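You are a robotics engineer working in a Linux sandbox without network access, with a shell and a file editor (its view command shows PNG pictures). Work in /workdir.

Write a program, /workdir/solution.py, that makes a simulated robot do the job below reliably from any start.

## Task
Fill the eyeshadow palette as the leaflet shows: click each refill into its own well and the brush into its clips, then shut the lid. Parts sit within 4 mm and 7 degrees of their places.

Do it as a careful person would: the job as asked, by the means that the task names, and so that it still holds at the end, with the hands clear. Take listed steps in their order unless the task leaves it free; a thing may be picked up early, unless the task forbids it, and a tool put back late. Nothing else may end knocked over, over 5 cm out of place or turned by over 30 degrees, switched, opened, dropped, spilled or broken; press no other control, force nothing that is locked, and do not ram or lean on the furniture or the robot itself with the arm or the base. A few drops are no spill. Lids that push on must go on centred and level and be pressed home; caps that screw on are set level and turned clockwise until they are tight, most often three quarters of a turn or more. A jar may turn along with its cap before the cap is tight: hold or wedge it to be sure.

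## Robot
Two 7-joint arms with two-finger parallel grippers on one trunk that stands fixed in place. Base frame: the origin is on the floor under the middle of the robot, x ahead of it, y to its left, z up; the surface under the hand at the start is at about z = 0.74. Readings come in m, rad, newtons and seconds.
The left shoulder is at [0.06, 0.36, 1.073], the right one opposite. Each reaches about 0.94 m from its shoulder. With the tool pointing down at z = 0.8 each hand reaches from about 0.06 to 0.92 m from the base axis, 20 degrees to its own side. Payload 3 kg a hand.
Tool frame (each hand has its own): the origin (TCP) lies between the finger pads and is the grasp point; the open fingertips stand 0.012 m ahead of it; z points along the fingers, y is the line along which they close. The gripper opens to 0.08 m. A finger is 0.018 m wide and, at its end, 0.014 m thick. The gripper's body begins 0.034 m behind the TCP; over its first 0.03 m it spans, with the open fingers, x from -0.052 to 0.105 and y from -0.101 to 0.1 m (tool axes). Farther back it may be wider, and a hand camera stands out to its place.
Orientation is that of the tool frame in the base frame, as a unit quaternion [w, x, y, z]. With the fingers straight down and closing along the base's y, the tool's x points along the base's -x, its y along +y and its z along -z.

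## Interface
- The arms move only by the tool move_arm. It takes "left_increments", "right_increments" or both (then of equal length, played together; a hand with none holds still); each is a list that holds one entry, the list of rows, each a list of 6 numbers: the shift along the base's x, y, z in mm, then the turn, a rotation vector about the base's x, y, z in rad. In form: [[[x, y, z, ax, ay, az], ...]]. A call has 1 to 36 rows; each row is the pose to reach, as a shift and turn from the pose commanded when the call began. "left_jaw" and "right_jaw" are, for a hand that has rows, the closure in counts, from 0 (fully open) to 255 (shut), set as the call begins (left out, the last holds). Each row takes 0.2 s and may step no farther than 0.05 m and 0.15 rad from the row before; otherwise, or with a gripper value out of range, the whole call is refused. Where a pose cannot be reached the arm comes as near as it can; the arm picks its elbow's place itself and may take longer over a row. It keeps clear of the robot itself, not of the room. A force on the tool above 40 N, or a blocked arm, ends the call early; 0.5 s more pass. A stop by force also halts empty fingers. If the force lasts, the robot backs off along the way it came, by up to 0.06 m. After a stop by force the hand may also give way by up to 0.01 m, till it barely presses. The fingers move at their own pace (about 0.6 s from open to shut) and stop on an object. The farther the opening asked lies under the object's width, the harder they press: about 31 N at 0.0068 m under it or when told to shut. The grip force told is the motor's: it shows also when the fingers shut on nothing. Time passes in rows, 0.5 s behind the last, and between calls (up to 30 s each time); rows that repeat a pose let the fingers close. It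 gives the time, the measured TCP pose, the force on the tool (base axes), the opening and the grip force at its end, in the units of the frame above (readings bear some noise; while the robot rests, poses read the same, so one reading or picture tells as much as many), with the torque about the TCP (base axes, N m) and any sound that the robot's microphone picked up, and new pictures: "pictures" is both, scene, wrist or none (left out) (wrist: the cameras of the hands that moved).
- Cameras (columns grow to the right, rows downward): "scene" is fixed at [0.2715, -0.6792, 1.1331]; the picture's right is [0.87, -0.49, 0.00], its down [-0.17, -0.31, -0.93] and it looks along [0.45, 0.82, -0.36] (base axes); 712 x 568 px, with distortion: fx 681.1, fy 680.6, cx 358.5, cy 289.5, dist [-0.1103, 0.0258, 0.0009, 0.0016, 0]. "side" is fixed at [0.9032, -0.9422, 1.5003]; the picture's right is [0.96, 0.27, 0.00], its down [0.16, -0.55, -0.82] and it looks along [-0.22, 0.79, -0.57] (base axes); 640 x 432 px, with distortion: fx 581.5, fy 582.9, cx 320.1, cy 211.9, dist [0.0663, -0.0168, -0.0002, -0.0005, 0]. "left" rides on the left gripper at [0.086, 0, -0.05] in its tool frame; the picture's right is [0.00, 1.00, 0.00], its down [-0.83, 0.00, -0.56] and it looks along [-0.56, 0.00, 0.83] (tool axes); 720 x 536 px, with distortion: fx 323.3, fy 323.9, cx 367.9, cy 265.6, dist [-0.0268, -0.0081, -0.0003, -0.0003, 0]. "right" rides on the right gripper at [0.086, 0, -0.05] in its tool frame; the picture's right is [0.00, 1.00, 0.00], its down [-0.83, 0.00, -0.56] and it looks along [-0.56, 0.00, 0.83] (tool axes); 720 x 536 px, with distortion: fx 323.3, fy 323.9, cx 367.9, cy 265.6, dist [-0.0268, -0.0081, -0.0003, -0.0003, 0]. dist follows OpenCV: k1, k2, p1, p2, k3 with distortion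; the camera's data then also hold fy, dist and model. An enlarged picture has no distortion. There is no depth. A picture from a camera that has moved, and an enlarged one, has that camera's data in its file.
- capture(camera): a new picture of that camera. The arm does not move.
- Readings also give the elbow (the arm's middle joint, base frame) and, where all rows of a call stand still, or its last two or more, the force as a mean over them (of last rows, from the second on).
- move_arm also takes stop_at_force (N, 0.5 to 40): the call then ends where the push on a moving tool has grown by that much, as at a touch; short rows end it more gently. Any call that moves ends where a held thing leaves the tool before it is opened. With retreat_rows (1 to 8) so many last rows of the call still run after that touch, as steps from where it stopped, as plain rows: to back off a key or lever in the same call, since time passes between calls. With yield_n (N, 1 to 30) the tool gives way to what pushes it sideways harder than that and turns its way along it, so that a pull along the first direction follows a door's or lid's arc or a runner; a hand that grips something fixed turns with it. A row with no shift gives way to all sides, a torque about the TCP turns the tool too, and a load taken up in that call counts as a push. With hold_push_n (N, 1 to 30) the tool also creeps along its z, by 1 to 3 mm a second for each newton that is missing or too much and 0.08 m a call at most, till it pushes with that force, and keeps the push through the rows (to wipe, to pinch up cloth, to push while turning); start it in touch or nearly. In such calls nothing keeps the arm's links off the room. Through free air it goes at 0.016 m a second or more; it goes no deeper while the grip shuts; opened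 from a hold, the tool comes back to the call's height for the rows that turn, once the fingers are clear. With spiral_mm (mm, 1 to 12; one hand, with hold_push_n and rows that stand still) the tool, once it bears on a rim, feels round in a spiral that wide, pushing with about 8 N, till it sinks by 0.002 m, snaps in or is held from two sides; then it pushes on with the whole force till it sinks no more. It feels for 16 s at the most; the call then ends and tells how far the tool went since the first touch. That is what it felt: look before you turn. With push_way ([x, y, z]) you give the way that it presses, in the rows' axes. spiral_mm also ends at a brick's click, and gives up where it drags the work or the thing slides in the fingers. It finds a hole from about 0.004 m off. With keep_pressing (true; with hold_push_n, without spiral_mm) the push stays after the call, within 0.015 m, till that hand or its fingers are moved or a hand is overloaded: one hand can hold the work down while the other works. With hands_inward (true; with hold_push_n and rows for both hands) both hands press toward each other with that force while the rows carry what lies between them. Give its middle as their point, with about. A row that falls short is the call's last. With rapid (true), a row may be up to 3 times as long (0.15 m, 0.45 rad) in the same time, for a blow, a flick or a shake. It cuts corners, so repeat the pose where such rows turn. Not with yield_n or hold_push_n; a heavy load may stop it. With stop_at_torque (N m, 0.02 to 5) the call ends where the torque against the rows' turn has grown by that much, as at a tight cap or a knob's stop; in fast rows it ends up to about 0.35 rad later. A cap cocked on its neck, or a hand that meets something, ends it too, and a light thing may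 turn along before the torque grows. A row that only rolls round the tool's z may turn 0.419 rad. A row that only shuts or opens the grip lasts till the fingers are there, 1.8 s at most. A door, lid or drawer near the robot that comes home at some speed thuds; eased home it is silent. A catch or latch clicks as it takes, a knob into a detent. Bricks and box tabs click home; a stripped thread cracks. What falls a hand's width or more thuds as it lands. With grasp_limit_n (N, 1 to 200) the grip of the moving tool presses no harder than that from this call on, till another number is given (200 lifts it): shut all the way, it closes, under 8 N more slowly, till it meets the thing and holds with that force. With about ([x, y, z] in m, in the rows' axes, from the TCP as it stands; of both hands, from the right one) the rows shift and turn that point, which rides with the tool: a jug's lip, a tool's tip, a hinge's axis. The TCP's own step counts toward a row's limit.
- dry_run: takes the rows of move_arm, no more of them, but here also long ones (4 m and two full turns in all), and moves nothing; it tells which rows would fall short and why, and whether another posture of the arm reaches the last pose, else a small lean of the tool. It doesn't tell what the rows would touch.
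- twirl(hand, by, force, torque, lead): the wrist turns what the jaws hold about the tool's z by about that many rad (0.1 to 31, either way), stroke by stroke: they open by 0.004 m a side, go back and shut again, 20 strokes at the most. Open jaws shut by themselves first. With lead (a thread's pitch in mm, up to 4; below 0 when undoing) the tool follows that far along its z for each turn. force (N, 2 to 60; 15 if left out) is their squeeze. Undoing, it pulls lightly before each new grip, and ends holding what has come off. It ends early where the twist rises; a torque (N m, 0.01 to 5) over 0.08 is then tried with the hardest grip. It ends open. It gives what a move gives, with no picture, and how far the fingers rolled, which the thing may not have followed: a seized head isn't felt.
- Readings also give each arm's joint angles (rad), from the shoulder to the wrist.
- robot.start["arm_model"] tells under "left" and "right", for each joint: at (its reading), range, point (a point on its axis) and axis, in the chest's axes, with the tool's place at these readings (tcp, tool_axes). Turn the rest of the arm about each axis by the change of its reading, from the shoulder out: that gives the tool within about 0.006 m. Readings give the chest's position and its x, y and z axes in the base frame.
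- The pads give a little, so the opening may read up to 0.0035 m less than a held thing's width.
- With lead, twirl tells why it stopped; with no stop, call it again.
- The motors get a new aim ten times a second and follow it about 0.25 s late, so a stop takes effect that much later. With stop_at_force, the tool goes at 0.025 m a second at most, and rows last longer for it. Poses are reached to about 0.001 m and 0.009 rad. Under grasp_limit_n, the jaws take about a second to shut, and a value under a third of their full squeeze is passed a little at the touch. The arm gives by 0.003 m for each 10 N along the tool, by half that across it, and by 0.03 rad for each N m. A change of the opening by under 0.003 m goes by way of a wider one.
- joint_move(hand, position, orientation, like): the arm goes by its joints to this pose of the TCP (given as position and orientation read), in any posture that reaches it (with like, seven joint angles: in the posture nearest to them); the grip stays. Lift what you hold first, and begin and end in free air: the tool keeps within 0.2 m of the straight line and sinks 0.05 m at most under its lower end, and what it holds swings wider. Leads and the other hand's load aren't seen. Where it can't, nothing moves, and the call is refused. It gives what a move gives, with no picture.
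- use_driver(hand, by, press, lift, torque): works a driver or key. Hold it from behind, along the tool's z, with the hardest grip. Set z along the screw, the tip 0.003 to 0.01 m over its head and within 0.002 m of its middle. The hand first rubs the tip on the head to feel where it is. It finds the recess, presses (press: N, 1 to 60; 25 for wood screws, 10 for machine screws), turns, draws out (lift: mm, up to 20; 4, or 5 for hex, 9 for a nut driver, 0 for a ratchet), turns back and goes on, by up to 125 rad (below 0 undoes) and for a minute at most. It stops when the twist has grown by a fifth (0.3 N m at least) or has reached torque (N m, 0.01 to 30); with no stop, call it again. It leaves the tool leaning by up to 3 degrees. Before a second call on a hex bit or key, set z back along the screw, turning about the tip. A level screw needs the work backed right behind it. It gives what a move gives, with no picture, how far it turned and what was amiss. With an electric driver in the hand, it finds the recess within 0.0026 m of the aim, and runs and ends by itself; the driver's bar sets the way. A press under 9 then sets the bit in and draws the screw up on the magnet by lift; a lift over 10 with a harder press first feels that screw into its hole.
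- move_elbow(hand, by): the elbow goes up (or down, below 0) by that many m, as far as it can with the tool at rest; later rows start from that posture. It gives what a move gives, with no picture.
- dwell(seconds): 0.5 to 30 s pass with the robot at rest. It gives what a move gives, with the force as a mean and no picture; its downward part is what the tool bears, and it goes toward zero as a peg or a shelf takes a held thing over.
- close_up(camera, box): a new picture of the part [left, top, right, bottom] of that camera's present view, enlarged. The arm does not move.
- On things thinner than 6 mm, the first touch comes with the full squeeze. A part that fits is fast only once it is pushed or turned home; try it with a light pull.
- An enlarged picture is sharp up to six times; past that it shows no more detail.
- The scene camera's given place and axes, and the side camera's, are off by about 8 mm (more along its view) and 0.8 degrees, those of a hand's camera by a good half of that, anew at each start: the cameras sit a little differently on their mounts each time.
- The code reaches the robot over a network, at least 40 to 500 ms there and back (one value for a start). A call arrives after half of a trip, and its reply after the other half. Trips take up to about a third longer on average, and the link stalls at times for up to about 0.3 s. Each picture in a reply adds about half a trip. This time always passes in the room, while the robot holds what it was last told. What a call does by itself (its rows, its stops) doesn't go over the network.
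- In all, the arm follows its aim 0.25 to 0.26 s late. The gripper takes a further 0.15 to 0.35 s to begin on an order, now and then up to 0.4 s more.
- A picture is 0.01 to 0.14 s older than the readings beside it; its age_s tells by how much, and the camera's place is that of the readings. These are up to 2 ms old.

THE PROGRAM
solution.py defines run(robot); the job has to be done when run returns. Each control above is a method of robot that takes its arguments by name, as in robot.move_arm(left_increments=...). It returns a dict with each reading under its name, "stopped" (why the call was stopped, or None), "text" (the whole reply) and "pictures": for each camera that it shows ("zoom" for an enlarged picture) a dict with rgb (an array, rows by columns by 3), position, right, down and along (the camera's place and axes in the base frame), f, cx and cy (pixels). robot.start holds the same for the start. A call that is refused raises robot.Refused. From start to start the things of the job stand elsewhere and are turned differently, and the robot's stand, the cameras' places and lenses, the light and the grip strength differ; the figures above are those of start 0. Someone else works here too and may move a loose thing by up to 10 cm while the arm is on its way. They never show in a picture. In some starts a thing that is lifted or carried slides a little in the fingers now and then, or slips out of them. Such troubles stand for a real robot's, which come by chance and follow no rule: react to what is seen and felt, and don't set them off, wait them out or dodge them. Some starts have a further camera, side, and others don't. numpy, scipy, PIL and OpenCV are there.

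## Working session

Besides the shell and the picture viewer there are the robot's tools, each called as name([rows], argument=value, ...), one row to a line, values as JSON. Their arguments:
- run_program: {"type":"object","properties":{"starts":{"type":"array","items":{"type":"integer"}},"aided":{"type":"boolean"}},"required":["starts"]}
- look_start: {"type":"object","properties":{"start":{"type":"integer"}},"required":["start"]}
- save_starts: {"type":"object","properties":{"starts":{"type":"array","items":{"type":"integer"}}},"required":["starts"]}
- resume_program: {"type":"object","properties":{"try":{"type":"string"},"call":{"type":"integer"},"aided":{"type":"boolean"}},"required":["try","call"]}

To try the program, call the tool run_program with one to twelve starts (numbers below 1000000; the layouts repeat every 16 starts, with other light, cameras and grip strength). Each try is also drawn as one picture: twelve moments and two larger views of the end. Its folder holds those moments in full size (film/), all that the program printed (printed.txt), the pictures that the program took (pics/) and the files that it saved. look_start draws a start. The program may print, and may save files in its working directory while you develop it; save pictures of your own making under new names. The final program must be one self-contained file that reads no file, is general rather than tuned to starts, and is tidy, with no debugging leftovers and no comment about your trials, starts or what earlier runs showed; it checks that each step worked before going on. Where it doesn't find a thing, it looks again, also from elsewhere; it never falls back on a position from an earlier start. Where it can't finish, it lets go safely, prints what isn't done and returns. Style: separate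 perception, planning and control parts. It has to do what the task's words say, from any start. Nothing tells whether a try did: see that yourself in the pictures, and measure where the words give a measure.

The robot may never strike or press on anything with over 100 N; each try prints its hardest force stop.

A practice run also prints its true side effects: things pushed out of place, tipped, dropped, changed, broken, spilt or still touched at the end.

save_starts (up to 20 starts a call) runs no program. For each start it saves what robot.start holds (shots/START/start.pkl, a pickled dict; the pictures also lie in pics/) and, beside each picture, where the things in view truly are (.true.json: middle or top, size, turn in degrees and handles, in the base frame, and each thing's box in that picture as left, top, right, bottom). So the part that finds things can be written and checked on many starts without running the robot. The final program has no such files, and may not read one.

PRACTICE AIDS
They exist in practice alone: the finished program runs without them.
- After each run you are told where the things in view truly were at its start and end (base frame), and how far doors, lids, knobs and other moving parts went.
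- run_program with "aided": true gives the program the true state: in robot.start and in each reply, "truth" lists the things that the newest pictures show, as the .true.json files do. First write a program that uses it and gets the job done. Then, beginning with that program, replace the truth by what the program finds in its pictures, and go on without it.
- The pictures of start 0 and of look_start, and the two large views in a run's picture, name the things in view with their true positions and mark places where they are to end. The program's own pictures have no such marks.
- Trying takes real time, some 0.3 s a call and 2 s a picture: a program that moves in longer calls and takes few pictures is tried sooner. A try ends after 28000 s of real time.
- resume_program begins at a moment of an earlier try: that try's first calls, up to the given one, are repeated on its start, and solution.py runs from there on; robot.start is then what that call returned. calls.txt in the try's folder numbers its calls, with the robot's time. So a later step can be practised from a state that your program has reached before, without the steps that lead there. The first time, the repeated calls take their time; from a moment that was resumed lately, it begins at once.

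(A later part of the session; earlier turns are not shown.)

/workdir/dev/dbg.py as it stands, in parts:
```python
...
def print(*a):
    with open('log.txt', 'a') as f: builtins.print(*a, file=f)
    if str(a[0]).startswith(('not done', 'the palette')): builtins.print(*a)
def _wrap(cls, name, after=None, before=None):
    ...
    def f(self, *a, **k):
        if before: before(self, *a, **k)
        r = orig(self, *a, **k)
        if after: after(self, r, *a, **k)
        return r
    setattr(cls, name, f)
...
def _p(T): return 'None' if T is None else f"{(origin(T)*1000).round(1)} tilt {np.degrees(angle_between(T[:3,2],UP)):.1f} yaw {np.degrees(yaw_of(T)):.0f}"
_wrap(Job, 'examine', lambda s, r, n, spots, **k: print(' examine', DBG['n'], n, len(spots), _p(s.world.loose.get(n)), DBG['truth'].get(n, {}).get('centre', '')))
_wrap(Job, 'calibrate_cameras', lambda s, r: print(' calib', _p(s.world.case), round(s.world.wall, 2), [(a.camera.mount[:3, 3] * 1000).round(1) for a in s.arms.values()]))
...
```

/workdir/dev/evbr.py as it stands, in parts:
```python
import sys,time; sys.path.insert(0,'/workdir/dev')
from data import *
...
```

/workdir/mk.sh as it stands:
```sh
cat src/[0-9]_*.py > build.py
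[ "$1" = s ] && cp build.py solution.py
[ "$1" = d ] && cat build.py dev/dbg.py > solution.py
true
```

run_program(starts=[32,35,39,42,43,44,47,41], aided=true)

```text
start 32: the program crashed; ended at 81 s after 42 calls; force stops 0; side effects: none; picture: runs/018_start32/film.png
truly, at the start (base frame, m): palette case middle [0.621, -0.036, 0.751], turned 126.0 degrees; cream eyeshadow refill middle [0.626, 0.088, 0.747], turned -5.0 degrees; pink eyeshadow refill middle [0.807, -0.014, 0.747], turned 12.0 degrees; purple eyeshadow refill middle [0.782, 0.054, 0.747], turned -84.0 degrees; orange eyeshadow refill middle [0.757, 0.114, 0.747], turned -42.0 degrees; brown eyeshadow refill middle [0.731, 0.217, 0.752], turned -86.0 degrees; teal eyeshadow refill middle [0.745, -0.242, 0.756], turned -48.0 degrees; eyeshadow brush middle [0.673, -0.238, 0.754], turned -46.0 degrees; brush board middle [0.67, -0.301, 0.75], turned -119.0 degrees; refill board middle [0.637, 0.234, 0.744], turned -119.0 degrees; palette lid middle [0.534, -0.1, 0.797], turned to 125.0 degrees (shut 0.0, open 125.0)
truly, at the end (base frame, m): palette case middle [0.621, -0.036, 0.751], turned 126.0 degrees; cream eyeshadow refill middle [0.626, 0.088, 0.747], turned -5.0 degrees; pink eyeshadow refill middle [0.807, -0.014, 0.747], turned 12.0 degrees; purple eyeshadow refill middle [0.782, 0.054, 0.747], turned -84.0 degrees; orange eyeshadow refill middle [0.757, 0.114, 0.747], turned -42.0 degrees; brown eyeshadow refill middle [0.731, 0.217, 0.752], turned -86.0 degrees; teal eyeshadow refill middle [0.745, -0.242, 0.756], turned -48.0 degrees; eyeshadow brush middle [0.673, -0.238, 0.754], turned -46.0 degrees; refill board middle [0.637, 0.234, 0.744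], turned -119.0 degrees; palette leaflet middle [0.968, -0.03, 0.873], turned -90.0 degrees; palette lid middle [0.534, -0.1, 0.797], turned to 125.0 degrees (shut 0.0, open 125.0)
truly, parts that move: palette lid turns from 0 (shut) to 125 (open) degrees: 125 at the start, 125 to 125 on the way, 125 at the end
Traceback (most recent call last):
  File "solution.py", line 2033, in run
    left_over = job.do()
  File "solution.py", line 2021, in do
    if not self.persist(step, done):
           ~~~~~~~~~~~~^^^^^^^^^^^^
  File "solution.py", line 2005, in persist
    step(attempt)
    ~~~~^^^^^^^^^
  File "solution.py", line 1706, in explore
    self.examine(name, spots[name] + known + [world.seat(name)] * bool(self.picks[name]), round_ > 0)
    ~~~~~~~~~~~~^^^^^^^^^^^^^^^^^^^^^^^^^^^^^^^^^^^^^^^^^^^^^^^^^^^^^^^^^^^^^^^^^^^^^^^^^^^^^^^^^^^^^
  File "solution.py", line 2054, in f
    if after: after(self, r, *a, **k)
              ~~~~~^^^^^^^^^^^^^^^^^^
TypeError: <lambda>() takes 4 positional arguments but 5 were given

start 35: the program crashed; ended at 88 s after 42 calls; force stops 0; side effects: none; picture: runs/018_start35/film.png
truly, at the start (base frame, m): palette case middle [0.603, 0.156, 0.751], turned -91.0 degrees; cream eyeshadow refill middle [0.568, 0.272, 0.747], turned 159.0 degrees; pink eyeshadow refill middle [0.826, -0.161, 0.747], turned -101.0 degrees; purple eyeshadow refill middle [0.657, 0.537, 0.747], turned -17.0 degrees; orange eyeshadow refill middle [0.657, 0.28, 0.747], turned -116.0 degrees; brown eyeshadow refill middle [0.913, 0.4, 0.747], turned -93.0 degrees; teal eyeshadow refill middle [0.664, -0.057, 0.756], turned -88.0 degrees; eyeshadow brush middle [0.73, 0.074, 0.745], turned 178.0 degrees; brush board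 middle [0.661, -0.044, 0.75], turned -99.0 degrees; palette lid middle [0.711, 0.154, 0.797], turned to 125.0 degrees (shut 0.0, open 125.0); refill board middle [0.673, 0.405, 0.744], turned -90.0 degrees; palette leaflet middle [0.914, 0.144, 0.873], turned -90.0 degrees
truly, at the end (base frame, m): palette case middle [0.603, 0.156, 0.751], turned -91.0 degrees; cream eyeshadow refill middle [0.568, 0.272, 0.747], turned 159.0 degrees; pink eyeshadow refill middle [0.826, -0.161, 0.747], turned -101.0 degrees; purple eyeshadow refill middle [0.657, 0.537, 0.747], turned -17.0 degrees; orange eyeshadow refill middle [0.657, 0.28, 0.747], turned -116.0 degrees; brown eyeshadow refill middle [0.913, 0.4, 0.747], turned -93.0 degrees; teal eyeshadow refill middle [0.664, -0.057, 0.756], turned -88.0 degrees; eyeshadow brush middle [0.73, 0.074, 0.745], turned 178.0 degrees; brush board middle [0.661, -0.044, 0.75], turned -99.0 degrees; palette leaflet middle [0.914, 0.144, 0.873], turned -90.0 degrees; palette lid middle [0.711, 0.154, 0.797], turned to 125.0 degrees (shut 0.0, open 125.0); refill board middle [0.673, 0.405, 0.744], turned -90.0 degrees
truly, parts that move: palette lid turns from 0 (shut) to 125 (open) degrees: 125 at the start, 125 to 125 on the way, 125 at the end
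Traceback (most recent call last):
  File "solution.py", line 2033, in run
    left_over = job.do()
  File "solution.py", line 2021, in do
    if not self.persist(step, done):
           ~~~~~~~~~~~~^^^^^^^^^^^^
  File "solution.py", line 2005, in persist
    step(attempt)
    ~~~~^^^^^^^^^
  File "solution.py", line 1706, in explore
    self.examine(name, spots[name] + known + [world.seat(name)] * bool(self.picks[name]), round_ > 0)
    ~~~~~~~~~~~~^^^^^^^^^^^^^^^^^^^^^^^^^^^^^^^^^^^^^^^^^^^^^^^^^^^^^^^^^^^^^^^^^^^^^^^^^^^^^^^^^^^^^
  File "solution.py", line 2054, in f
    if after: after(self, r, *a, **k)
              ~~~~~^^^^^^^^^^^^^^^^^^
TypeError: <lambda>() takes 4 positional arguments but 5 were given

start 39: the program crashed; ended at 89 s after 41 calls; force stops 0; side effects: none; picture: runs/018_start39/film.png
truly, at the start (base frame, m): palette case middle [0.631, 0.095, 0.751], turned 15.0 degrees; cream eyeshadow refill middle [0.539, 0.235, 0.747], turned -55.0 degrees; pink eyeshadow refill middle [0.729, -0.233, 0.747], turned 43.0 degrees; purple eyeshadow refill middle [0.758, 0.178, 0.747], turned 81.0 degrees; orange eyeshadow refill middle [0.654, 0.322, 0.756], turned -108.0 degrees; brown eyeshadow refill middle [0.82, 0.349, 0.747], turned -126.0 degrees; teal eyeshadow refill middle [0.736, -0.035, 0.747], turned -161.0 degrees; eyeshadow brush middle [0.574, -0.211, 0.754], turned -161.0 degrees; palette lid middle [0.603, 0.199, 0.797], turned to 125.0 degrees (shut 0.0, open 125.0); brush board middle [0.579, -0.139, 0.75], turned -74.0 degrees; refill board middle [0.675, 0.342, 0.744], turned -90.0 degrees; palette leaflet middle [0.912, 0.054, 0.873], turned -91.0 degrees
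truly, at the end (base frame, m): palette case middle [0.631, 0.095, 0.751], turned 15.0 degrees; cream eyeshadow refill middle [0.539, 0.235, 0.747], turned -55.0 degrees; pink eyeshadow refill middle [0.729, -0.233, 0.747], turned 43.0 degrees; purple eyeshadow refill middle [0.758, 0.178, 0.747], turned 81.0 degrees; orange eyeshadow refill middle [0.654, 0.322, 0.756], turned -108.0 degrees; brown eyeshadow refill middle [0.82, 0.349, 0.747], turned -126.0 degrees; teal eyeshadow refill middle [0.736, -0.035, 0.747], turned -161.0 degrees; eyeshadow brush middle [0.574, -0.211, 0.754], turned -161.0 degrees; brush board middle [0.579, -0.139, 0.75], turned -74.0 degrees; palette leaflet middle [0.912, 0.054, 0.873], turned -91.0 degrees; palette lid middle [0.603, 0.199, 0.797], turned to 125.0 degrees (shut 0.0, open 125.0); refill board middle [0.675, 0.342, 0.744], turned -90.0 degrees
truly, parts that move: palette lid turns from 0 (shut) to 125 (open) degrees: 125 at the start, 125 to 125 on the way, 125 at the end
Traceback (most recent call last):
  File "solution.py", line 2033, in run
    left_over = job.do()
  File "solution.py", line 2021, in do
    if not self.persist(step, done):
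           ~~~~~~~~~~~~^^^^^^^^^^^^
  File "solution.py", line 2005, in persist
    step(attempt)
    ~~~~^^^^^^^^^
  File "solution.py", line 1706, in explore
    self.examine(name, spots[name] + known + [world.seat(name)] * bool(self.picks[name]), round_ > 0)
    ~~~~~~~~~~~~^^^^^^^^^^^^^^^^^^^^^^^^^^^^^^^^^^^^^^^^^^^^^^^^^^^^^^^^^^^^^^^^^^^^^^^^^^^^^^^^^^^^^
  File "solution.py", line 2054, in f
    if after: after(self, r, *a, **k)
              ~~~~~^^^^^^^^^^^^^^^^^^
TypeError: <lambda>() takes 4 positional arguments but 5 were given

start 42: the program crashed; ended at 82 s after 40 calls; force stops 0; side effects: none; picture: runs/018_start42/film.png
truly, at the start (base frame, m): palette case middle [0.63, -0.009, 0.751], turned -88.0 degrees; cream eyeshadow refill middle [0.601, 0.294, 0.747], turned -93.0 degrees; pink eyeshadow refill middle [0.575, -0.255, 0.747], turned 125.0 degrees; purple eyeshadow refill middle [0.592, 0.2, 0.752], turned 71.0 degrees; orange eyeshadow refill middle [0.767, 0.294, 0.755], turned -169.0 degrees; brown eyeshadow refill middle [0.704, 0.323, 0.752], turned -41.0 degrees; teal eyeshadow refill middle [0.768, -0.191, 0.747], turned 100.0 degrees; eyeshadow brush middle [0.679, -0.116, 0.745], turned -178.0 degrees; refill board middle [0.685, 0.209, 0.744], turned -104.0 degrees; brush board middle [0.673, -0.265, 0.75], turned -90.0 degrees; palette lid middle [0.738, -0.006, 0.797], turned to 125.0 degrees (shut 0.0, open 125.0); palette leaflet middle [0.902, -0.065, 0.873], turned -89.0 degrees
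truly, at the end (base frame, m): palette case middle [0.63, -0.009, 0.751], turned -88.0 degrees; cream eyeshadow refill middle [0.601, 0.294, 0.747], turned -93.0 degrees; pink eyeshadow refill middle [0.575, -0.255, 0.747], turned 125.0 degrees; purple eyeshadow refill middle [0.592, 0.2, 0.752], turned 71.0 degrees; orange eyeshadow refill middle [0.767, 0.294, 0.755], turned -169.0 degrees; brown eyeshadow refill middle [0.704, 0.323, 0.752], turned -41.0 degrees; teal eyeshadow refill middle [0.768, -0.191, 0.747], turned 100.0 degrees; eyeshadow brush middle [0.679, -0.116, 0.745], turned -178.0 degrees; refill board middle [0.685, 0.209, 0.744], turned -104.0 degrees; palette lid middle [0.738, -0.006, 0.797], turned to 125.0 degrees (shut 0.0, open 125.0)
truly, parts that move: palette lid turns from 0 (shut) to 125 (open) degrees: 125 at the start, 125 to 125 on the way, 125 at the end
Traceback (most recent call last):
  File "solution.py", line 2033, in run
    left_over = job.do()
  File "solution.py", line 2021, in do
    if not self.persist(step, done):
           ~~~~~~~~~~~~^^^^^^^^^^^^
  File "solution.py", line 2005, in persist
    step(attempt)
    ~~~~^^^^^^^^^
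  File "solution.py", line 1706, in explore
    self.examine(name, spots[name] + known + [world.seat(name)] * bool(self.picks[name]), round_ > 0)
    ~~~~~~~~~~~~^^^^^^^^^^^^^^^^^^^^^^^^^^^^^^^^^^^^^^^^^^^^^^^^^^^^^^^^^^^^^^^^^^^^^^^^^^^^^^^^^^^^^
  File "solution.py", line 2054, in f
    if after: after(self, r, *a, **k)
              ~~~~~^^^^^^^^^^^^^^^^^^
TypeError: <lambda>() takes 4 positional arguments but 5 were given

start 43: the program crashed; ended at 90 s after 42 calls; force stops 0; side effects: none; picture: runs/018_start43/film.png
truly, at the start (base frame, m): palette case middle [0.547, 0.043, 0.751], turned 168.0 degrees; cream eyeshadow refill middle [0.73, 0.17, 0.747], turned -100.0 degrees; pink eyeshadow refill middle [0.668, 0.093, 0.747], turned -121.0 degrees; purple eyeshadow refill middle [0.715, 0.391, 0.756], turned -166.0 degrees; orange eyeshadow refill middle [0.656, 0.229, 0.756], turned 87.0 degrees; brown eyeshadow refill middle [0.489, 0.231, 0.747], turned -10.0 degrees; teal eyeshadow refill middle [0.606, -0.256, 0.754], turned 129.0 degrees; eyeshadow brush middle [0.74, -0.036, 0.746], turned 161.0 degrees; brush board middle [0.687, -0.208, 0.75], turned -89.0 degrees; palette lid middle [0.525, -0.062, 0.797], turned to 125.0 degrees (shut 0.0, open 125.0); refill board middle [0.688, 0.319, 0.744], turned -86.0 degrees; palette leaflet middle [0.897, 0.029, 0.873], turned -86.0 degrees
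truly, at the end (base frame, m): palette case middle [0.547, 0.043, 0.751], turned 168.0 degrees; cream eyeshadow refill middle [0.73, 0.17, 0.747], turned -100.0 degrees; pink eyeshadow refill middle [0.668, 0.093, 0.747], turned -121.0 degrees; purple eyeshadow refill middle [0.715, 0.391, 0.756], turned -166.0 degrees; orange eyeshadow refill middle [0.656, 0.229, 0.756], turned 87.0 degrees; brown eyeshadow refill middle [0.489, 0.231, 0.747], turned -10.0 degrees; teal eyeshadow refill middle [0.606, -0.256, 0.754], turned 129.0 degrees; eyeshadow brush middle [0.74, -0.036, 0.746], turned 161.0 degrees; brush board middle [0.687, -0.208, 0.75], turned -89.0 degrees; palette lid middle [0.525, -0.062, 0.797], turned to 125.0 degrees (shut 0.0, open 125.0); palette leaflet middle [0.897, 0.029, 0.873], turned -86.0 degrees
truly, parts that move: palette lid turns from 0 (shut) to 125 (open) degrees: 125 at the start, 125 to 125 on the way, 125 at the end
Traceback (most recent call last):
  File "solution.py", line 2033, in run
    left_over = job.do()
  File "solution.py", line 2021, in do
    if not self.persist(step, done):
           ~~~~~~~~~~~~^^^^^^^^^^^^
  File "solution.py", line 2005, in persist
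    step(attempt)
    ~~~~^^^^^^^^^
  File "solution.py", line 1706, in explore
    self.examine(name, spots[name] + known + [world.seat(name)] * bool(self.picks[name]), round_ > 0)
    ~~~~~~~~~~~~^^^^^^^^^^^^^^^^^^^^^^^^^^^^^^^^^^^^^^^^^^^^^^^^^^^^^^^^^^^^^^^^^^^^^^^^^^^^^^^^^^^^^
  File "solution.py", line 2054, in f
    if after: after(self, r, *a, **k)
              ~~~~~^^^^^^^^^^^^^^^^^^
TypeError: <lambda>() takes 4 positional arguments but 5 were given

start 44: the program crashed; ended at 92 s after 44 calls; force stops 0; side effects: none; picture: runs/018_start44/film.png
truly, at the start (base frame, m): palette case middle [0.628, 0.199, 0.751], turned -159.0 degrees; cream eyeshadow refill middle [0.697, 0.368, 0.756], turned 124.0 degrees; pink eyeshadow refill middle [0.646, -0.088, 0.756], turned -139.0 degrees; purple eyeshadow refill middle [0.778, 0.488, 0.752], turned -82.0 degrees; orange eyeshadow refill middle [0.563, 0.073, 0.747], turned -75.0 degrees; brown eyeshadow refill middle [0.482, 0.333, 0.747], turned 72.0 degrees; teal eyeshadow refill middle [0.736, -0.096, 0.756], turned 65.0 degrees; eyeshadow brush middle [0.548, -0.148, 0.748], turned 34.0 degrees; refill board middle [0.681, 0.423, 0.744], turned -97.0 degrees; palette lid middle [0.666, 0.099, 0.797], turned to 125.0 degrees (shut 0.0, open 125.0); brush board middle [0.662, -0.081, 0.75], turned -71.0 degrees; palette leaflet middle [0.894, 0.211, 0.873], turned -94.0 degrees
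truly, at the end (base frame, m): palette case middle [0.628, 0.199, 0.751], turned -159.0 degrees; cream eyeshadow refill middle [0.697, 0.368, 0.756], turned 124.0 degrees; pink eyeshadow refill middle [0.646, -0.088, 0.756], turned -139.0 degrees; purple eyeshadow refill middle [0.778, 0.488, 0.752], turned -82.0 degrees; orange eyeshadow refill middle [0.563, 0.073, 0.747], turned -75.0 degrees; brown eyeshadow refill middle [0.482, 0.333, 0.747], turned 72.0 degrees; teal eyeshadow refill middle [0.736, -0.096, 0.756], turned 65.0 degrees; eyeshadow brush middle [0.548, -0.148, 0.748], turned 34.0 degrees; brush board middle [0.662, -0.081, 0.75], turned -71.0 degrees; palette lid middle [0.666, 0.099, 0.797], turned to 125.0 degrees (shut 0.0, open 125.0); refill board middle [0.681, 0.423, 0.744], turned -97.0 degrees
truly, parts that move: palette lid turns from 0 (shut) to 125 (open) degrees: 125 at the start, 125 to 125 on the way, 125 at the end
Traceback (most recent call last):
  File "solution.py", line 2033, in run
    left_over = job.do()
  File "solution.py", line 2021, in do
    if not self.persist(step, done):
           ~~~~~~~~~~~~^^^^^^^^^^^^
  File "solution.py", line 2005, in persist
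    step(attempt)
    ~~~~^^^^^^^^^
  File "solution.py", line 1706, in explore
    self.examine(name, spots[name] + known + [world.seat(name)] * bool(self.picks[name]), round_ > 0)
    ~~~~~~~~~~~~^^^^^^^^^^^^^^^^^^^^^^^^^^^^^^^^^^^^^^^^^^^^^^^^^^^^^^^^^^^^^^^^^^^^^^^^^^^^^^^^^^^^^
  File "solution.py", line 2054, in f
    if after: after(self, r, *a, **k)
              ~~~~~^^^^^^^^^^^^^^^^^^
TypeError: <lambda>() takes 4 positional arguments but 5 were given

start 47: the program crashed; ended at 91 s after 42 calls; force stops 0; side effects: none; picture: runs/018_start47/film.png
truly, at the start (base frame, m): palette case middle [0.706, 0.085, 0.751], turned 18.0 degrees; cream eyeshadow refill middle [0.72, 0.389, 0.756], turned -9.0 degrees; pink eyeshadow refill middle [0.763, -0.17, 0.756], turned -51.0 degrees; purple eyeshadow refill middle [0.627, 0.403, 0.756], turned 123.0 degrees; orange eyeshadow refill middle [0.781, 0.242, 0.747], turned 91.0 degrees; brown eyeshadow refill middle [0.456, 0.356, 0.747], turned 2.0 degrees; teal eyeshadow refill middle [0.564, -0.122, 0.747], turned 159.0 degrees; eyeshadow brush middle [0.668, -0.242, 0.754], turned 148.0 degrees; palette lid middle [0.673, 0.187, 0.797], turned to 125.0 degrees (shut 0.0, open 125.0); brush board middle [0.713, -0.179, 0.75], turned -86.0 degrees; refill board middle [0.672, 0.304, 0.744], turned -90.0 degrees; palette leaflet middle [0.919, 0.114, 0.873], turned -89.0 degrees
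truly, at the end (base frame, m): palette case middle [0.706, 0.085, 0.751], turned 18.0 degrees; cream eyeshadow refill middle [0.72, 0.389, 0.756], turned -9.0 degrees; pink eyeshadow refill middle [0.763, -0.17, 0.756], turned -51.0 degrees; purple eyeshadow refill middle [0.627, 0.403, 0.756], turned 123.0 degrees; orange eyeshadow refill middle [0.781, 0.242, 0.747], turned 91.0 degrees; brown eyeshadow refill middle [0.456, 0.356, 0.747], turned 2.0 degrees; teal eyeshadow refill middle [0.564, -0.122, 0.747], turned 159.0 degrees; eyeshadow brush middle [0.668, -0.242, 0.754], turned 148.0 degrees; brush board middle [0.713, -0.179, 0.75], turned -86.0 degrees; palette lid middle [0.673, 0.187, 0.797], turned to 125.0 degrees (shut 0.0, open 125.0); palette leaflet middle [0.919, 0.114, 0.873], turned -89.0 degrees
truly, parts that move: palette lid turns from 0 (shut) to 125 (open) degrees: 125 at the start, 125 to 125 on the way, 125 at the end
Traceback (most recent call last):
  File "solution.py", line 2033, in run
    left_over = job.do()
  File "solution.py", line 2021, in do
    if not self.persist(step, done):
           ~~~~~~~~~~~~^^^^^^^^^^^^
  File "solution.py", line 2005, in persist
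    step(attempt)
    ~~~~^^^^^^^^^
  File "solution.py", line 1706, in explore
    self.examine(name, spots[name] + known + [world.seat(name)] * bool(self.picks[name]), round_ > 0)
    ~~~~~~~~~~~~^^^^^^^^^^^^^^^^^^^^^^^^^^^^^^^^^^^^^^^^^^^^^^^^^^^^^^^^^^^^^^^^^^^^^^^^^^^^^^^^^^^^^
  File "solution.py", line 2054, in f
    if after: after(self, r, *a, **k)
              ~~~~~^^^^^^^^^^^^^^^^^^
TypeError: <lambda>() takes 4 positional arguments but 5 were given

start 41: the program crashed; ended at 85 s after 43 calls; force stops 0; side effects: none; picture: runs/018_start41/film.png
truly, at the start (base frame, m): palette case middle [0.708, 0.015, 0.751], turned -91.0 degrees; cream eyeshadow refill middle [0.594, -0.147, 0.747], turned -134.0 degrees; pink eyeshadow refill middle [0.511, -0.13, 0.747], turned 79.0 degrees; purple eyeshadow refill middle [0.706, 0.333, 0.756], turned 156.0 degrees; orange eyeshadow refill middle [0.759, 0.145, 0.752], turned -48.0 degrees; brown eyeshadow refill middle [0.597, 0.084, 0.747], turned -10.0 degrees; teal eyeshadow refill middle [0.697, -0.167, 0.756], turned 11.0 degrees; eyeshadow brush middle [0.74, -0.294, 0.754], turned 98.0 degrees; refill board middle [0.704, 0.258, 0.744], turned -112.0 degrees; palette lid middle [0.816, 0.013, 0.797], turned to 125.0 degrees (shut 0.0, open 125.0); palette leaflet middle [0.94, 0.123, 0.873], turned -95.0 degrees; brush board middle [0.737, -0.263, 0.75], turned -92.0 degrees
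truly, at the end (base frame, m): palette case middle [0.708, 0.015, 0.751], turned -91.0 degrees; cream eyeshadow refill middle [0.594, -0.147, 0.747], turned -134.0 degrees; pink eyeshadow refill middle [0.511, -0.13, 0.747], turned 79.0 degrees; purple eyeshadow refill middle [0.706, 0.333, 0.756], turned 156.0 degrees; orange eyeshadow refill middle [0.759, 0.145, 0.752], turned -48.0 degrees; brown eyeshadow refill middle [0.597, 0.084, 0.747], turned -10.0 degrees; teal eyeshadow refill middle [0.697, -0.167, 0.756], turned 11.0 degrees; eyeshadow brush middle [0.74, -0.294, 0.754], turned 98.0 degrees; brush board middle [0.737, -0.263, 0.75], turned -92.0 degrees; palette lid middle [0.816, 0.013, 0.797], turned to 125.0 degrees (shut 0.0, open 125.0)
truly, parts that move: palette lid turns from 0 (shut) to 125 (open) degrees: 125 at the start, 125 to 125 on the way, 125 at the end
Traceback (most recent call last):
  File "solution.py", line 2033, in run
    left_over = job.do()
  File "solution.py", line 2021, in do
    if not self.persist(step, done):
           ~~~~~~~~~~~~^^^^^^^^^^^^
  File "solution.py", line 2005, in persist
    step(attempt)
    ~~~~^^^^^^^^^
  File "solution.py", line 1706, in explore
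    self.examine(name, spots[name] + known + [world.seat(name)] * bool(self.picks[name]), round_ > 0)
    ~~~~~~~~~~~~^^^^^^^^^^^^^^^^^^^^^^^^^^^^^^^^^^^^^^^^^^^^^^^^^^^^^^^^^^^^^^^^^^^^^^^^^^^^^^^^^^^^^
  File "solution.py", line 2054, in f
    if after: after(self, r, *a, **k)
              ~~~~~^^^^^^^^^^^^^^^^^^
TypeError: <lambda>() takes 4 positional arguments but 5 were given
```

```bash
cd /workdir; python3 - <<'E'
import sys; sys.path.insert(0,'/workdir/dev'); from ed import *
sub('d',"""        if before: before(self, *a, **k)
        r = orig(self, *a, **k)
        if after: after(self, r, *a, **k)
""","""        try: before and before(self, *a, **k)
        except Exception as e: print('hook', name, repr(e))
        r = orig(self, *a, **k)
        try: after and after(self, r, *a, **k)
        except Exception as e: print('hook', name, repr(e))
""")
sub('d',"lambda s, r, n, spots, **k:","lambda s, r, n, spots, *a, **k:")
open('dev/dbg.py','a').write("""_run = run
def run(robot):
    try: _run(robot)
    except Exception: print('CRASH', traceback.format_exc()); builtins.print('crashed')
""")
E
sh mk.sh d; rm -rf runs/018_*; cat dev/lg.sh; python3 -m pyflakes build.py 2>&1 | head
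```

```text
# sh dev/lg.sh RUNPREFIX : setbacks and outcome of each try
for d in runs/$1*; do echo "== $d $(grep -c '^done' $d/log.txt) done; $(tail -1 $d/printed.txt | cut -c1-120)"; grep -n -E "^setback|Traceback|Error|note|blocked" $d/log.txt | cut -c1-150 | head -${2:-12}; done
python3.13: No module named pyflakes
```

run_program(starts=[32,35,39,42,43,44,47,41], aided=true)

```text
start 32: the program ran to its end; ended at 634 s after 278 calls; force stops 0; side effects: none; picture: runs/019_start32/film.png
truly, at the start (base frame, m): palette case middle [0.621, -0.036, 0.751], turned 126.0 degrees; cream eyeshadow refill middle [0.626, 0.088, 0.747], turned -5.0 degrees; pink eyeshadow refill middle [0.807, -0.014, 0.747], turned 12.0 degrees; purple eyeshadow refill middle [0.782, 0.054, 0.747], turned -84.0 degrees; orange eyeshadow refill middle [0.757, 0.114, 0.747], turned -42.0 degrees; brown eyeshadow refill middle [0.731, 0.217, 0.752], turned -86.0 degrees; teal eyeshadow refill middle [0.745, -0.242, 0.756], turned -48.0 degrees; eyeshadow brush middle [0.673, -0.238, 0.754], turned -46.0 degrees; brush board middle [0.67, -0.301, 0.75], turned -119.0 degrees; refill board middle [0.637, 0.234, 0.744], turned -119.0 degrees; palette lid middle [0.534, -0.1, 0.797], turned to 125.0 degrees (shut 0.0, open 125.0)
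truly, at the end (base frame, m): palette case middle [0.621, -0.036, 0.751], turned 126.0 degrees; cream eyeshadow refill middle [0.62, -0.091, 0.756], turned -54.0 degrees; pink eyeshadow refill middle [0.594, -0.056, 0.756], turned -144.0 degrees; purple eyeshadow refill middle [0.569, -0.02, 0.756], turned 126.0 degrees; orange eyeshadow refill middle [0.659, -0.063, 0.756], turned -54.0 degrees; brown eyeshadow refill middle [0.633, -0.027, 0.756], turned -54.0 degrees; teal eyeshadow refill middle [0.607, 0.008, 0.756], turned 36.0 degrees; eyeshadow brush middle [0.657, -0.01, 0.761], turned -54.0 degrees; brush board middle [0.671, -0.3, 0.75], turned -119.0 degrees
truly, parts that move: palette lid turns from 0 (shut) to 125 (open) degrees: 125 at the start, -0 to 125 on the way, -0 at the end
the palette is filled and shut

start 35: the program ran to its end; ended at 171 s after 63 calls; force stops 0; side effects: none; picture: runs/019_start35/film.png
truly, at the start (base frame, m): palette case middle [0.603, 0.156, 0.751], turned -91.0 degrees; cream eyeshadow refill middle [0.568, 0.272, 0.747], turned 159.0 degrees; pink eyeshadow refill middle [0.826, -0.161, 0.747], turned -101.0 degrees; purple eyeshadow refill middle [0.657, 0.537, 0.747], turned -17.0 degrees; orange eyeshadow refill middle [0.657, 0.28, 0.747], turned -116.0 degrees; brown eyeshadow refill middle [0.913, 0.4, 0.747], turned -93.0 degrees; teal eyeshadow refill middle [0.664, -0.057, 0.756], turned -88.0 degrees; eyeshadow brush middle [0.73, 0.074, 0.745], turned 178.0 degrees; brush board middle [0.661, -0.044, 0.75], turned -99.0 degrees; palette lid middle [0.711, 0.154, 0.797], turned to 125.0 degrees (shut 0.0, open 125.0); refill board middle [0.673, 0.405, 0.744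], turned -90.0 degrees; palette leaflet middle [0.914, 0.144, 0.873], turned -90.0 degrees
truly, at the end (base frame, m): palette case middle [0.603, 0.156, 0.751], turned -91.0 degrees; cream eyeshadow refill middle [0.568, 0.272, 0.747], turned 159.0 degrees; pink eyeshadow refill middle [0.826, -0.161, 0.747], turned -101.0 degrees; purple eyeshadow refill middle [0.657, 0.537, 0.747], turned -17.0 degrees; orange eyeshadow refill middle [0.657, 0.28, 0.747], turned -116.0 degrees; brown eyeshadow refill middle [0.913, 0.4, 0.747], turned -93.0 degrees; teal eyeshadow refill middle [0.664, -0.057, 0.756], turned -88.0 degrees; eyeshadow brush middle [0.73, 0.074, 0.745], turned 178.0 degrees; refill board middle [0.673, 0.405, 0.744], turned -90.0 degrees
truly, parts that move: palette lid turns from 0 (shut) to 125 (open) degrees: 125 at the start, 125 to 125 on the way, 125 at the end
not done: putting in the purple, putting in the pink, putting in the cream, putting in the teal, putting in the brown, putting in the orange, putting in the brush, shutting the lid

start 39: the program ran to its end; ended at 1014 s after 388 calls; force stops 0; side effects: none; picture: runs/019_start39/film.png
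truly, at the start (base frame, m): palette case middle [0.631, 0.095, 0.751], turned 15.0 degrees; cream eyeshadow refill middle [0.539, 0.235, 0.747], turned -55.0 degrees; pink eyeshadow refill middle [0.729, -0.233, 0.747], turned 43.0 degrees; purple eyeshadow refill middle [0.758, 0.178, 0.747], turned 81.0 degrees; orange eyeshadow refill middle [0.654, 0.322, 0.756], turned -108.0 degrees; brown eyeshadow refill middle [0.82, 0.349, 0.747], turned -126.0 degrees; teal eyeshadow refill middle [0.736, -0.035, 0.747], turned -161.0 degrees; eyeshadow brush middle [0.574, -0.211, 0.754], turned -161.0 degrees; palette lid middle [0.603, 0.199, 0.797], turned to 125.0 degrees (shut 0.0, open 125.0); brush board middle [0.579, -0.139, 0.75], turned -74.0 degrees; refill board middle [0.675, 0.342, 0.744], turned -90.0 degrees; palette leaflet middle [0.912, 0.054, 0.873], turned -91.0 degrees
truly, at the end (base frame, m): palette case middle [0.633, 0.094, 0.751], turned 17.0 degrees; cream eyeshadow refill middle [0.582, 0.113, 0.756], turned 17.0 degrees; pink eyeshadow refill middle [0.624, 0.126, 0.756], turned 16.0 degrees; purple eyeshadow refill middle [0.666, 0.138, 0.756], turned -74.0 degrees; orange eyeshadow refill middle [0.654, 0.322, 0.756], turned -108.0 degrees; brown eyeshadow refill middle [0.82, 0.349, 0.747], turned -126.0 degrees; teal eyeshadow refill middle [0.624, 0.009, 0.756], turned 149.0 degrees; eyeshadow brush middle [0.574, -0.211, 0.754], turned -161.0 degrees; palette lid middle [0.603, 0.197, 0.797], turned to 125.0 degrees (shut 0.0, open 125.0); refill board middle [0.675, 0.342, 0.744], turned -90.0 degrees
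truly, parts that move: palette lid turns from 0 (shut) to 125 (open) degrees: 125 at the start, 84.7 to 125 on the way, 125 at the end
not done: putting in the teal, putting in the brown, putting in the orange, putting in the brush, shutting the lid

start 42: the program ran to its end; ended at 539 s after 248 calls; force stops 0; side effects: none; picture: runs/019_start42/film.png
truly, at the start (base frame, m): palette case middle [0.63, -0.009, 0.751], turned -88.0 degrees; cream eyeshadow refill middle [0.601, 0.294, 0.747], turned -93.0 degrees; pink eyeshadow refill middle [0.575, -0.255, 0.747], turned 125.0 degrees; purple eyeshadow refill middle [0.592, 0.2, 0.752], turned 71.0 degrees; orange eyeshadow refill middle [0.767, 0.294, 0.755], turned -169.0 degrees; brown eyeshadow refill middle [0.704, 0.323, 0.752], turned -41.0 degrees; teal eyeshadow refill middle [0.768, -0.191, 0.747], turned 100.0 degrees; eyeshadow brush middle [0.679, -0.116, 0.745], turned -178.0 degrees; refill board middle [0.685, 0.209, 0.744], turned -104.0 degrees; brush board middle [0.673, -0.265, 0.75], turned -90.0 degrees; palette lid middle [0.738, -0.006, 0.797], turned to 125.0 degrees (shut 0.0, open 125.0); palette leaflet middle [0.902, -0.065, 0.873], turned -89.0 degrees
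truly, at the end (base frame, m): palette case middle [0.63, -0.007, 0.751], turned -88.0 degrees; cream eyeshadow refill middle [0.662, 0.038, 0.756], turned -88.0 degrees; pink eyeshadow refill middle [0.663, -0.006, 0.756], turned 92.0 degrees; purple eyeshadow refill middle [0.665, -0.05, 0.756], turned 92.0 degrees; orange eyeshadow refill middle [0.614, 0.036, 0.756], turned -178.0 degrees; brown eyeshadow refill middle [0.615, -0.008, 0.756], turned 1.0 degrees; teal eyeshadow refill middle [0.617, -0.052, 0.756], turned 92.0 degrees; eyeshadow brush middle [0.585, -0.009, 0.761], turned -88.0 degrees
truly, parts that move: palette lid turns from 0 (shut) to 125 (open) degrees: 125 at the start, -0 to 125 on the way, -0 at the end
the palette is filled and shut

start 43: the program ran to its end; ended at 538 s after 245 calls; force stops 0; side effects: none; picture: runs/019_start43/film.png
truly, at the start (base frame, m): palette case middle [0.547, 0.043, 0.751], turned 168.0 degrees; cream eyeshadow refill middle [0.73, 0.17, 0.747], turned -100.0 degrees; pink eyeshadow refill middle [0.668, 0.093, 0.747], turned -121.0 degrees; purple eyeshadow refill middle [0.715, 0.391, 0.756], turned -166.0 degrees; orange eyeshadow refill middle [0.656, 0.229, 0.756], turned 87.0 degrees; brown eyeshadow refill middle [0.489, 0.231, 0.747], turned -10.0 degrees; teal eyeshadow refill middle [0.606, -0.256, 0.754], turned 129.0 degrees; eyeshadow brush middle [0.74, -0.036, 0.746], turned 161.0 degrees; brush board middle [0.687, -0.208, 0.75], turned -89.0 degrees; palette lid middle [0.525, -0.062, 0.797], turned to 125.0 degrees (shut 0.0, open 125.0); refill board middle [0.688, 0.319, 0.744], turned -86.0 degrees; palette leaflet middle [0.897, 0.029,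 0.873], turned -86.0 degrees
truly, at the end (base frame, m): palette case middle [0.547, 0.04, 0.751], turned 168.0 degrees; cream eyeshadow refill middle [0.583, -0.002, 0.756], turned 168.0 degrees; pink eyeshadow refill middle [0.54, 0.007, 0.756], turned 168.0 degrees; purple eyeshadow refill middle [0.497, 0.016, 0.756], turned 168.0 degrees; orange eyeshadow refill middle [0.593, 0.045, 0.756], turned 79.0 degrees; brown eyeshadow refill middle [0.55, 0.054, 0.756], turned -12.0 degrees; teal eyeshadow refill middle [0.507, 0.063, 0.756], turned 168.0 degrees; eyeshadow brush middle [0.556, 0.084, 0.761], turned 168.0 degrees
truly, parts that move: palette lid turns from 0 (shut) to 125 (open) degrees: 125 at the start, -0 to 125 on the way, -0 at the end
the palette is filled and shut

start 44: the program ran to its end; ended at 558 s after 281 calls; force stops 0; side effects: none; picture: runs/019_start44/film.png
truly, at the start (base frame, m): palette case middle [0.628, 0.199, 0.751], turned -159.0 degrees; cream eyeshadow refill middle [0.697, 0.368, 0.756], turned 124.0 degrees; pink eyeshadow refill middle [0.646, -0.088, 0.756], turned -139.0 degrees; purple eyeshadow refill middle [0.778, 0.488, 0.752], turned -82.0 degrees; orange eyeshadow refill middle [0.563, 0.073, 0.747], turned -75.0 degrees; brown eyeshadow refill middle [0.482, 0.333, 0.747], turned 72.0 degrees; teal eyeshadow refill middle [0.736, -0.096, 0.756], turned 65.0 degrees; eyeshadow brush middle [0.548, -0.148, 0.748], turned 34.0 degrees; refill board middle [0.681, 0.423, 0.744], turned -97.0 degrees; palette lid middle [0.666, 0.099, 0.797], turned to 125.0 degrees (shut 0.0, open 125.0); brush board middle [0.662, -0.081, 0.75], turned -71.0 degrees; palette leaflet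 middle [0.894, 0.211, 0.873], turned -94.0 degrees
truly, at the end (base frame, m): palette case middle [0.628, 0.198, 0.751], turned -159.0 degrees; cream eyeshadow refill middle [0.681, 0.183, 0.756], turned 111.0 degrees; pink eyeshadow refill middle [0.64, 0.168, 0.756], turned -159.0 degrees; purple eyeshadow refill middle [0.599, 0.152, 0.756], turned 112.0 degrees; orange eyeshadow refill middle [0.664, 0.228, 0.756], turned 22.0 degrees; brown eyeshadow refill middle [0.623, 0.212, 0.756], turned 111.0 degrees; teal eyeshadow refill middle [0.582, 0.197, 0.756], turned 21.0 degrees; eyeshadow brush middle [0.612, 0.24, 0.761], turned 21.0 degrees; refill board middle [0.681, 0.423, 0.744], turned -97.0 degrees; palette lid middle [0.628, 0.199, 0.767], turned to -0.0 degrees (shut 0.0, open 125.0)
truly, parts that move: palette lid turns from 0 (shut) to 125 (open) degrees: 125 at the start, -0 to 125 on the way, -0 at the end
the palette is filled and shut

start 47: the program ran to its end; ended at 611 s after 265 calls; force stops 0; side effects: none; picture: runs/019_start47/film.png
truly, at the start (base frame, m): palette case middle [0.706, 0.085, 0.751], turned 18.0 degrees; cream eyeshadow refill middle [0.72, 0.389, 0.756], turned -9.0 degrees; pink eyeshadow refill middle [0.763, -0.17, 0.756], turned -51.0 degrees; purple eyeshadow refill middle [0.627, 0.403, 0.756], turned 123.0 degrees; orange eyeshadow refill middle [0.781, 0.242, 0.747], turned 91.0 degrees; brown eyeshadow refill middle [0.456, 0.356, 0.747], turned 2.0 degrees; teal eyeshadow refill middle [0.564, -0.122, 0.747], turned 159.0 degrees; eyeshadow brush middle [0.668, -0.242, 0.754], turned 148.0 degrees; palette lid middle [0.673, 0.187, 0.797], turned to 125.0 degrees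 (shut 0.0, open 125.0); brush board middle [0.713, -0.179, 0.75], turned -86.0 degrees; refill board middle [0.672, 0.304, 0.744], turned -90.0 degrees; palette leaflet middle [0.919, 0.114, 0.873], turned -89.0 degrees
truly, at the end (base frame, m): palette case middle [0.706, 0.085, 0.751], turned 18.0 degrees; cream eyeshadow refill middle [0.654, 0.103, 0.756], turned -73.0 degrees; pink eyeshadow refill middle [0.696, 0.116, 0.756], turned 107.0 degrees; purple eyeshadow refill middle [0.738, 0.13, 0.756], turned 107.0 degrees; orange eyeshadow refill middle [0.668, 0.057, 0.756], turned 108.0 degrees; brown eyeshadow refill middle [0.71, 0.07, 0.756], turned 18.0 degrees; teal eyeshadow refill middle [0.752, 0.084, 0.756], turned -163.0 degrees; eyeshadow brush middle [0.719, 0.042, 0.761], turned -162.0 degrees
truly, parts that move: palette lid turns from 0 (shut) to 125 (open) degrees: 125 at the start, -0 to 125 on the way, -0 at the end
the palette is filled and shut

start 41: the program ran to its end; ended at 506 s after 238 calls; force stops 0; side effects: none; picture: runs/019_start41/film.png
truly, at the start (base frame, m): palette case middle [0.708, 0.015, 0.751], turned -91.0 degrees; cream eyeshadow refill middle [0.594, -0.147, 0.747], turned -134.0 degrees; pink eyeshadow refill middle [0.511, -0.13, 0.747], turned 79.0 degrees; purple eyeshadow refill middle [0.706, 0.333, 0.756], turned 156.0 degrees; orange eyeshadow refill middle [0.759, 0.145, 0.752], turned -48.0 degrees; brown eyeshadow refill middle [0.597, 0.084, 0.747], turned -10.0 degrees; teal eyeshadow refill middle [0.697, -0.167, 0.756], turned 11.0 degrees; eyeshadow brush middle [0.74, -0.294, 0.754], turned 98.0 degrees; refill board middle [0.704, 0.258, 0.744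], turned -112.0 degrees; palette lid middle [0.816, 0.013, 0.797], turned to 125.0 degrees (shut 0.0, open 125.0); palette leaflet middle [0.94, 0.123, 0.873], turned -95.0 degrees; brush board middle [0.737, -0.263, 0.75], turned -92.0 degrees
truly, at the end (base frame, m): palette case middle [0.709, 0.016, 0.751], turned -90.0 degrees; cream eyeshadow refill middle [0.742, 0.059, 0.756], turned -91.0 degrees; pink eyeshadow refill middle [0.741, 0.015, 0.756], turned 90.0 degrees; purple eyeshadow refill middle [0.741, -0.029, 0.756], turned 180.0 degrees; orange eyeshadow refill middle [0.694, 0.06, 0.756], turned -91.0 degrees; brown eyeshadow refill middle [0.694, 0.016, 0.756], turned 0.0 degrees; teal eyeshadow refill middle [0.693, -0.028, 0.756], turned 0.0 degrees; eyeshadow brush middle [0.664, 0.016, 0.761], turned 89.0 degrees
truly, parts that move: palette lid turns from 0 (shut) to 125 (open) degrees: 125 at the start, -0 to 125 on the way, -0 at the end; pink gift box right lid wing turns from 90 (shut) to 0 (open) degrees: 0 at the start, 0 to 0 on the way, 0 at the end
the palette is filled and shut
```

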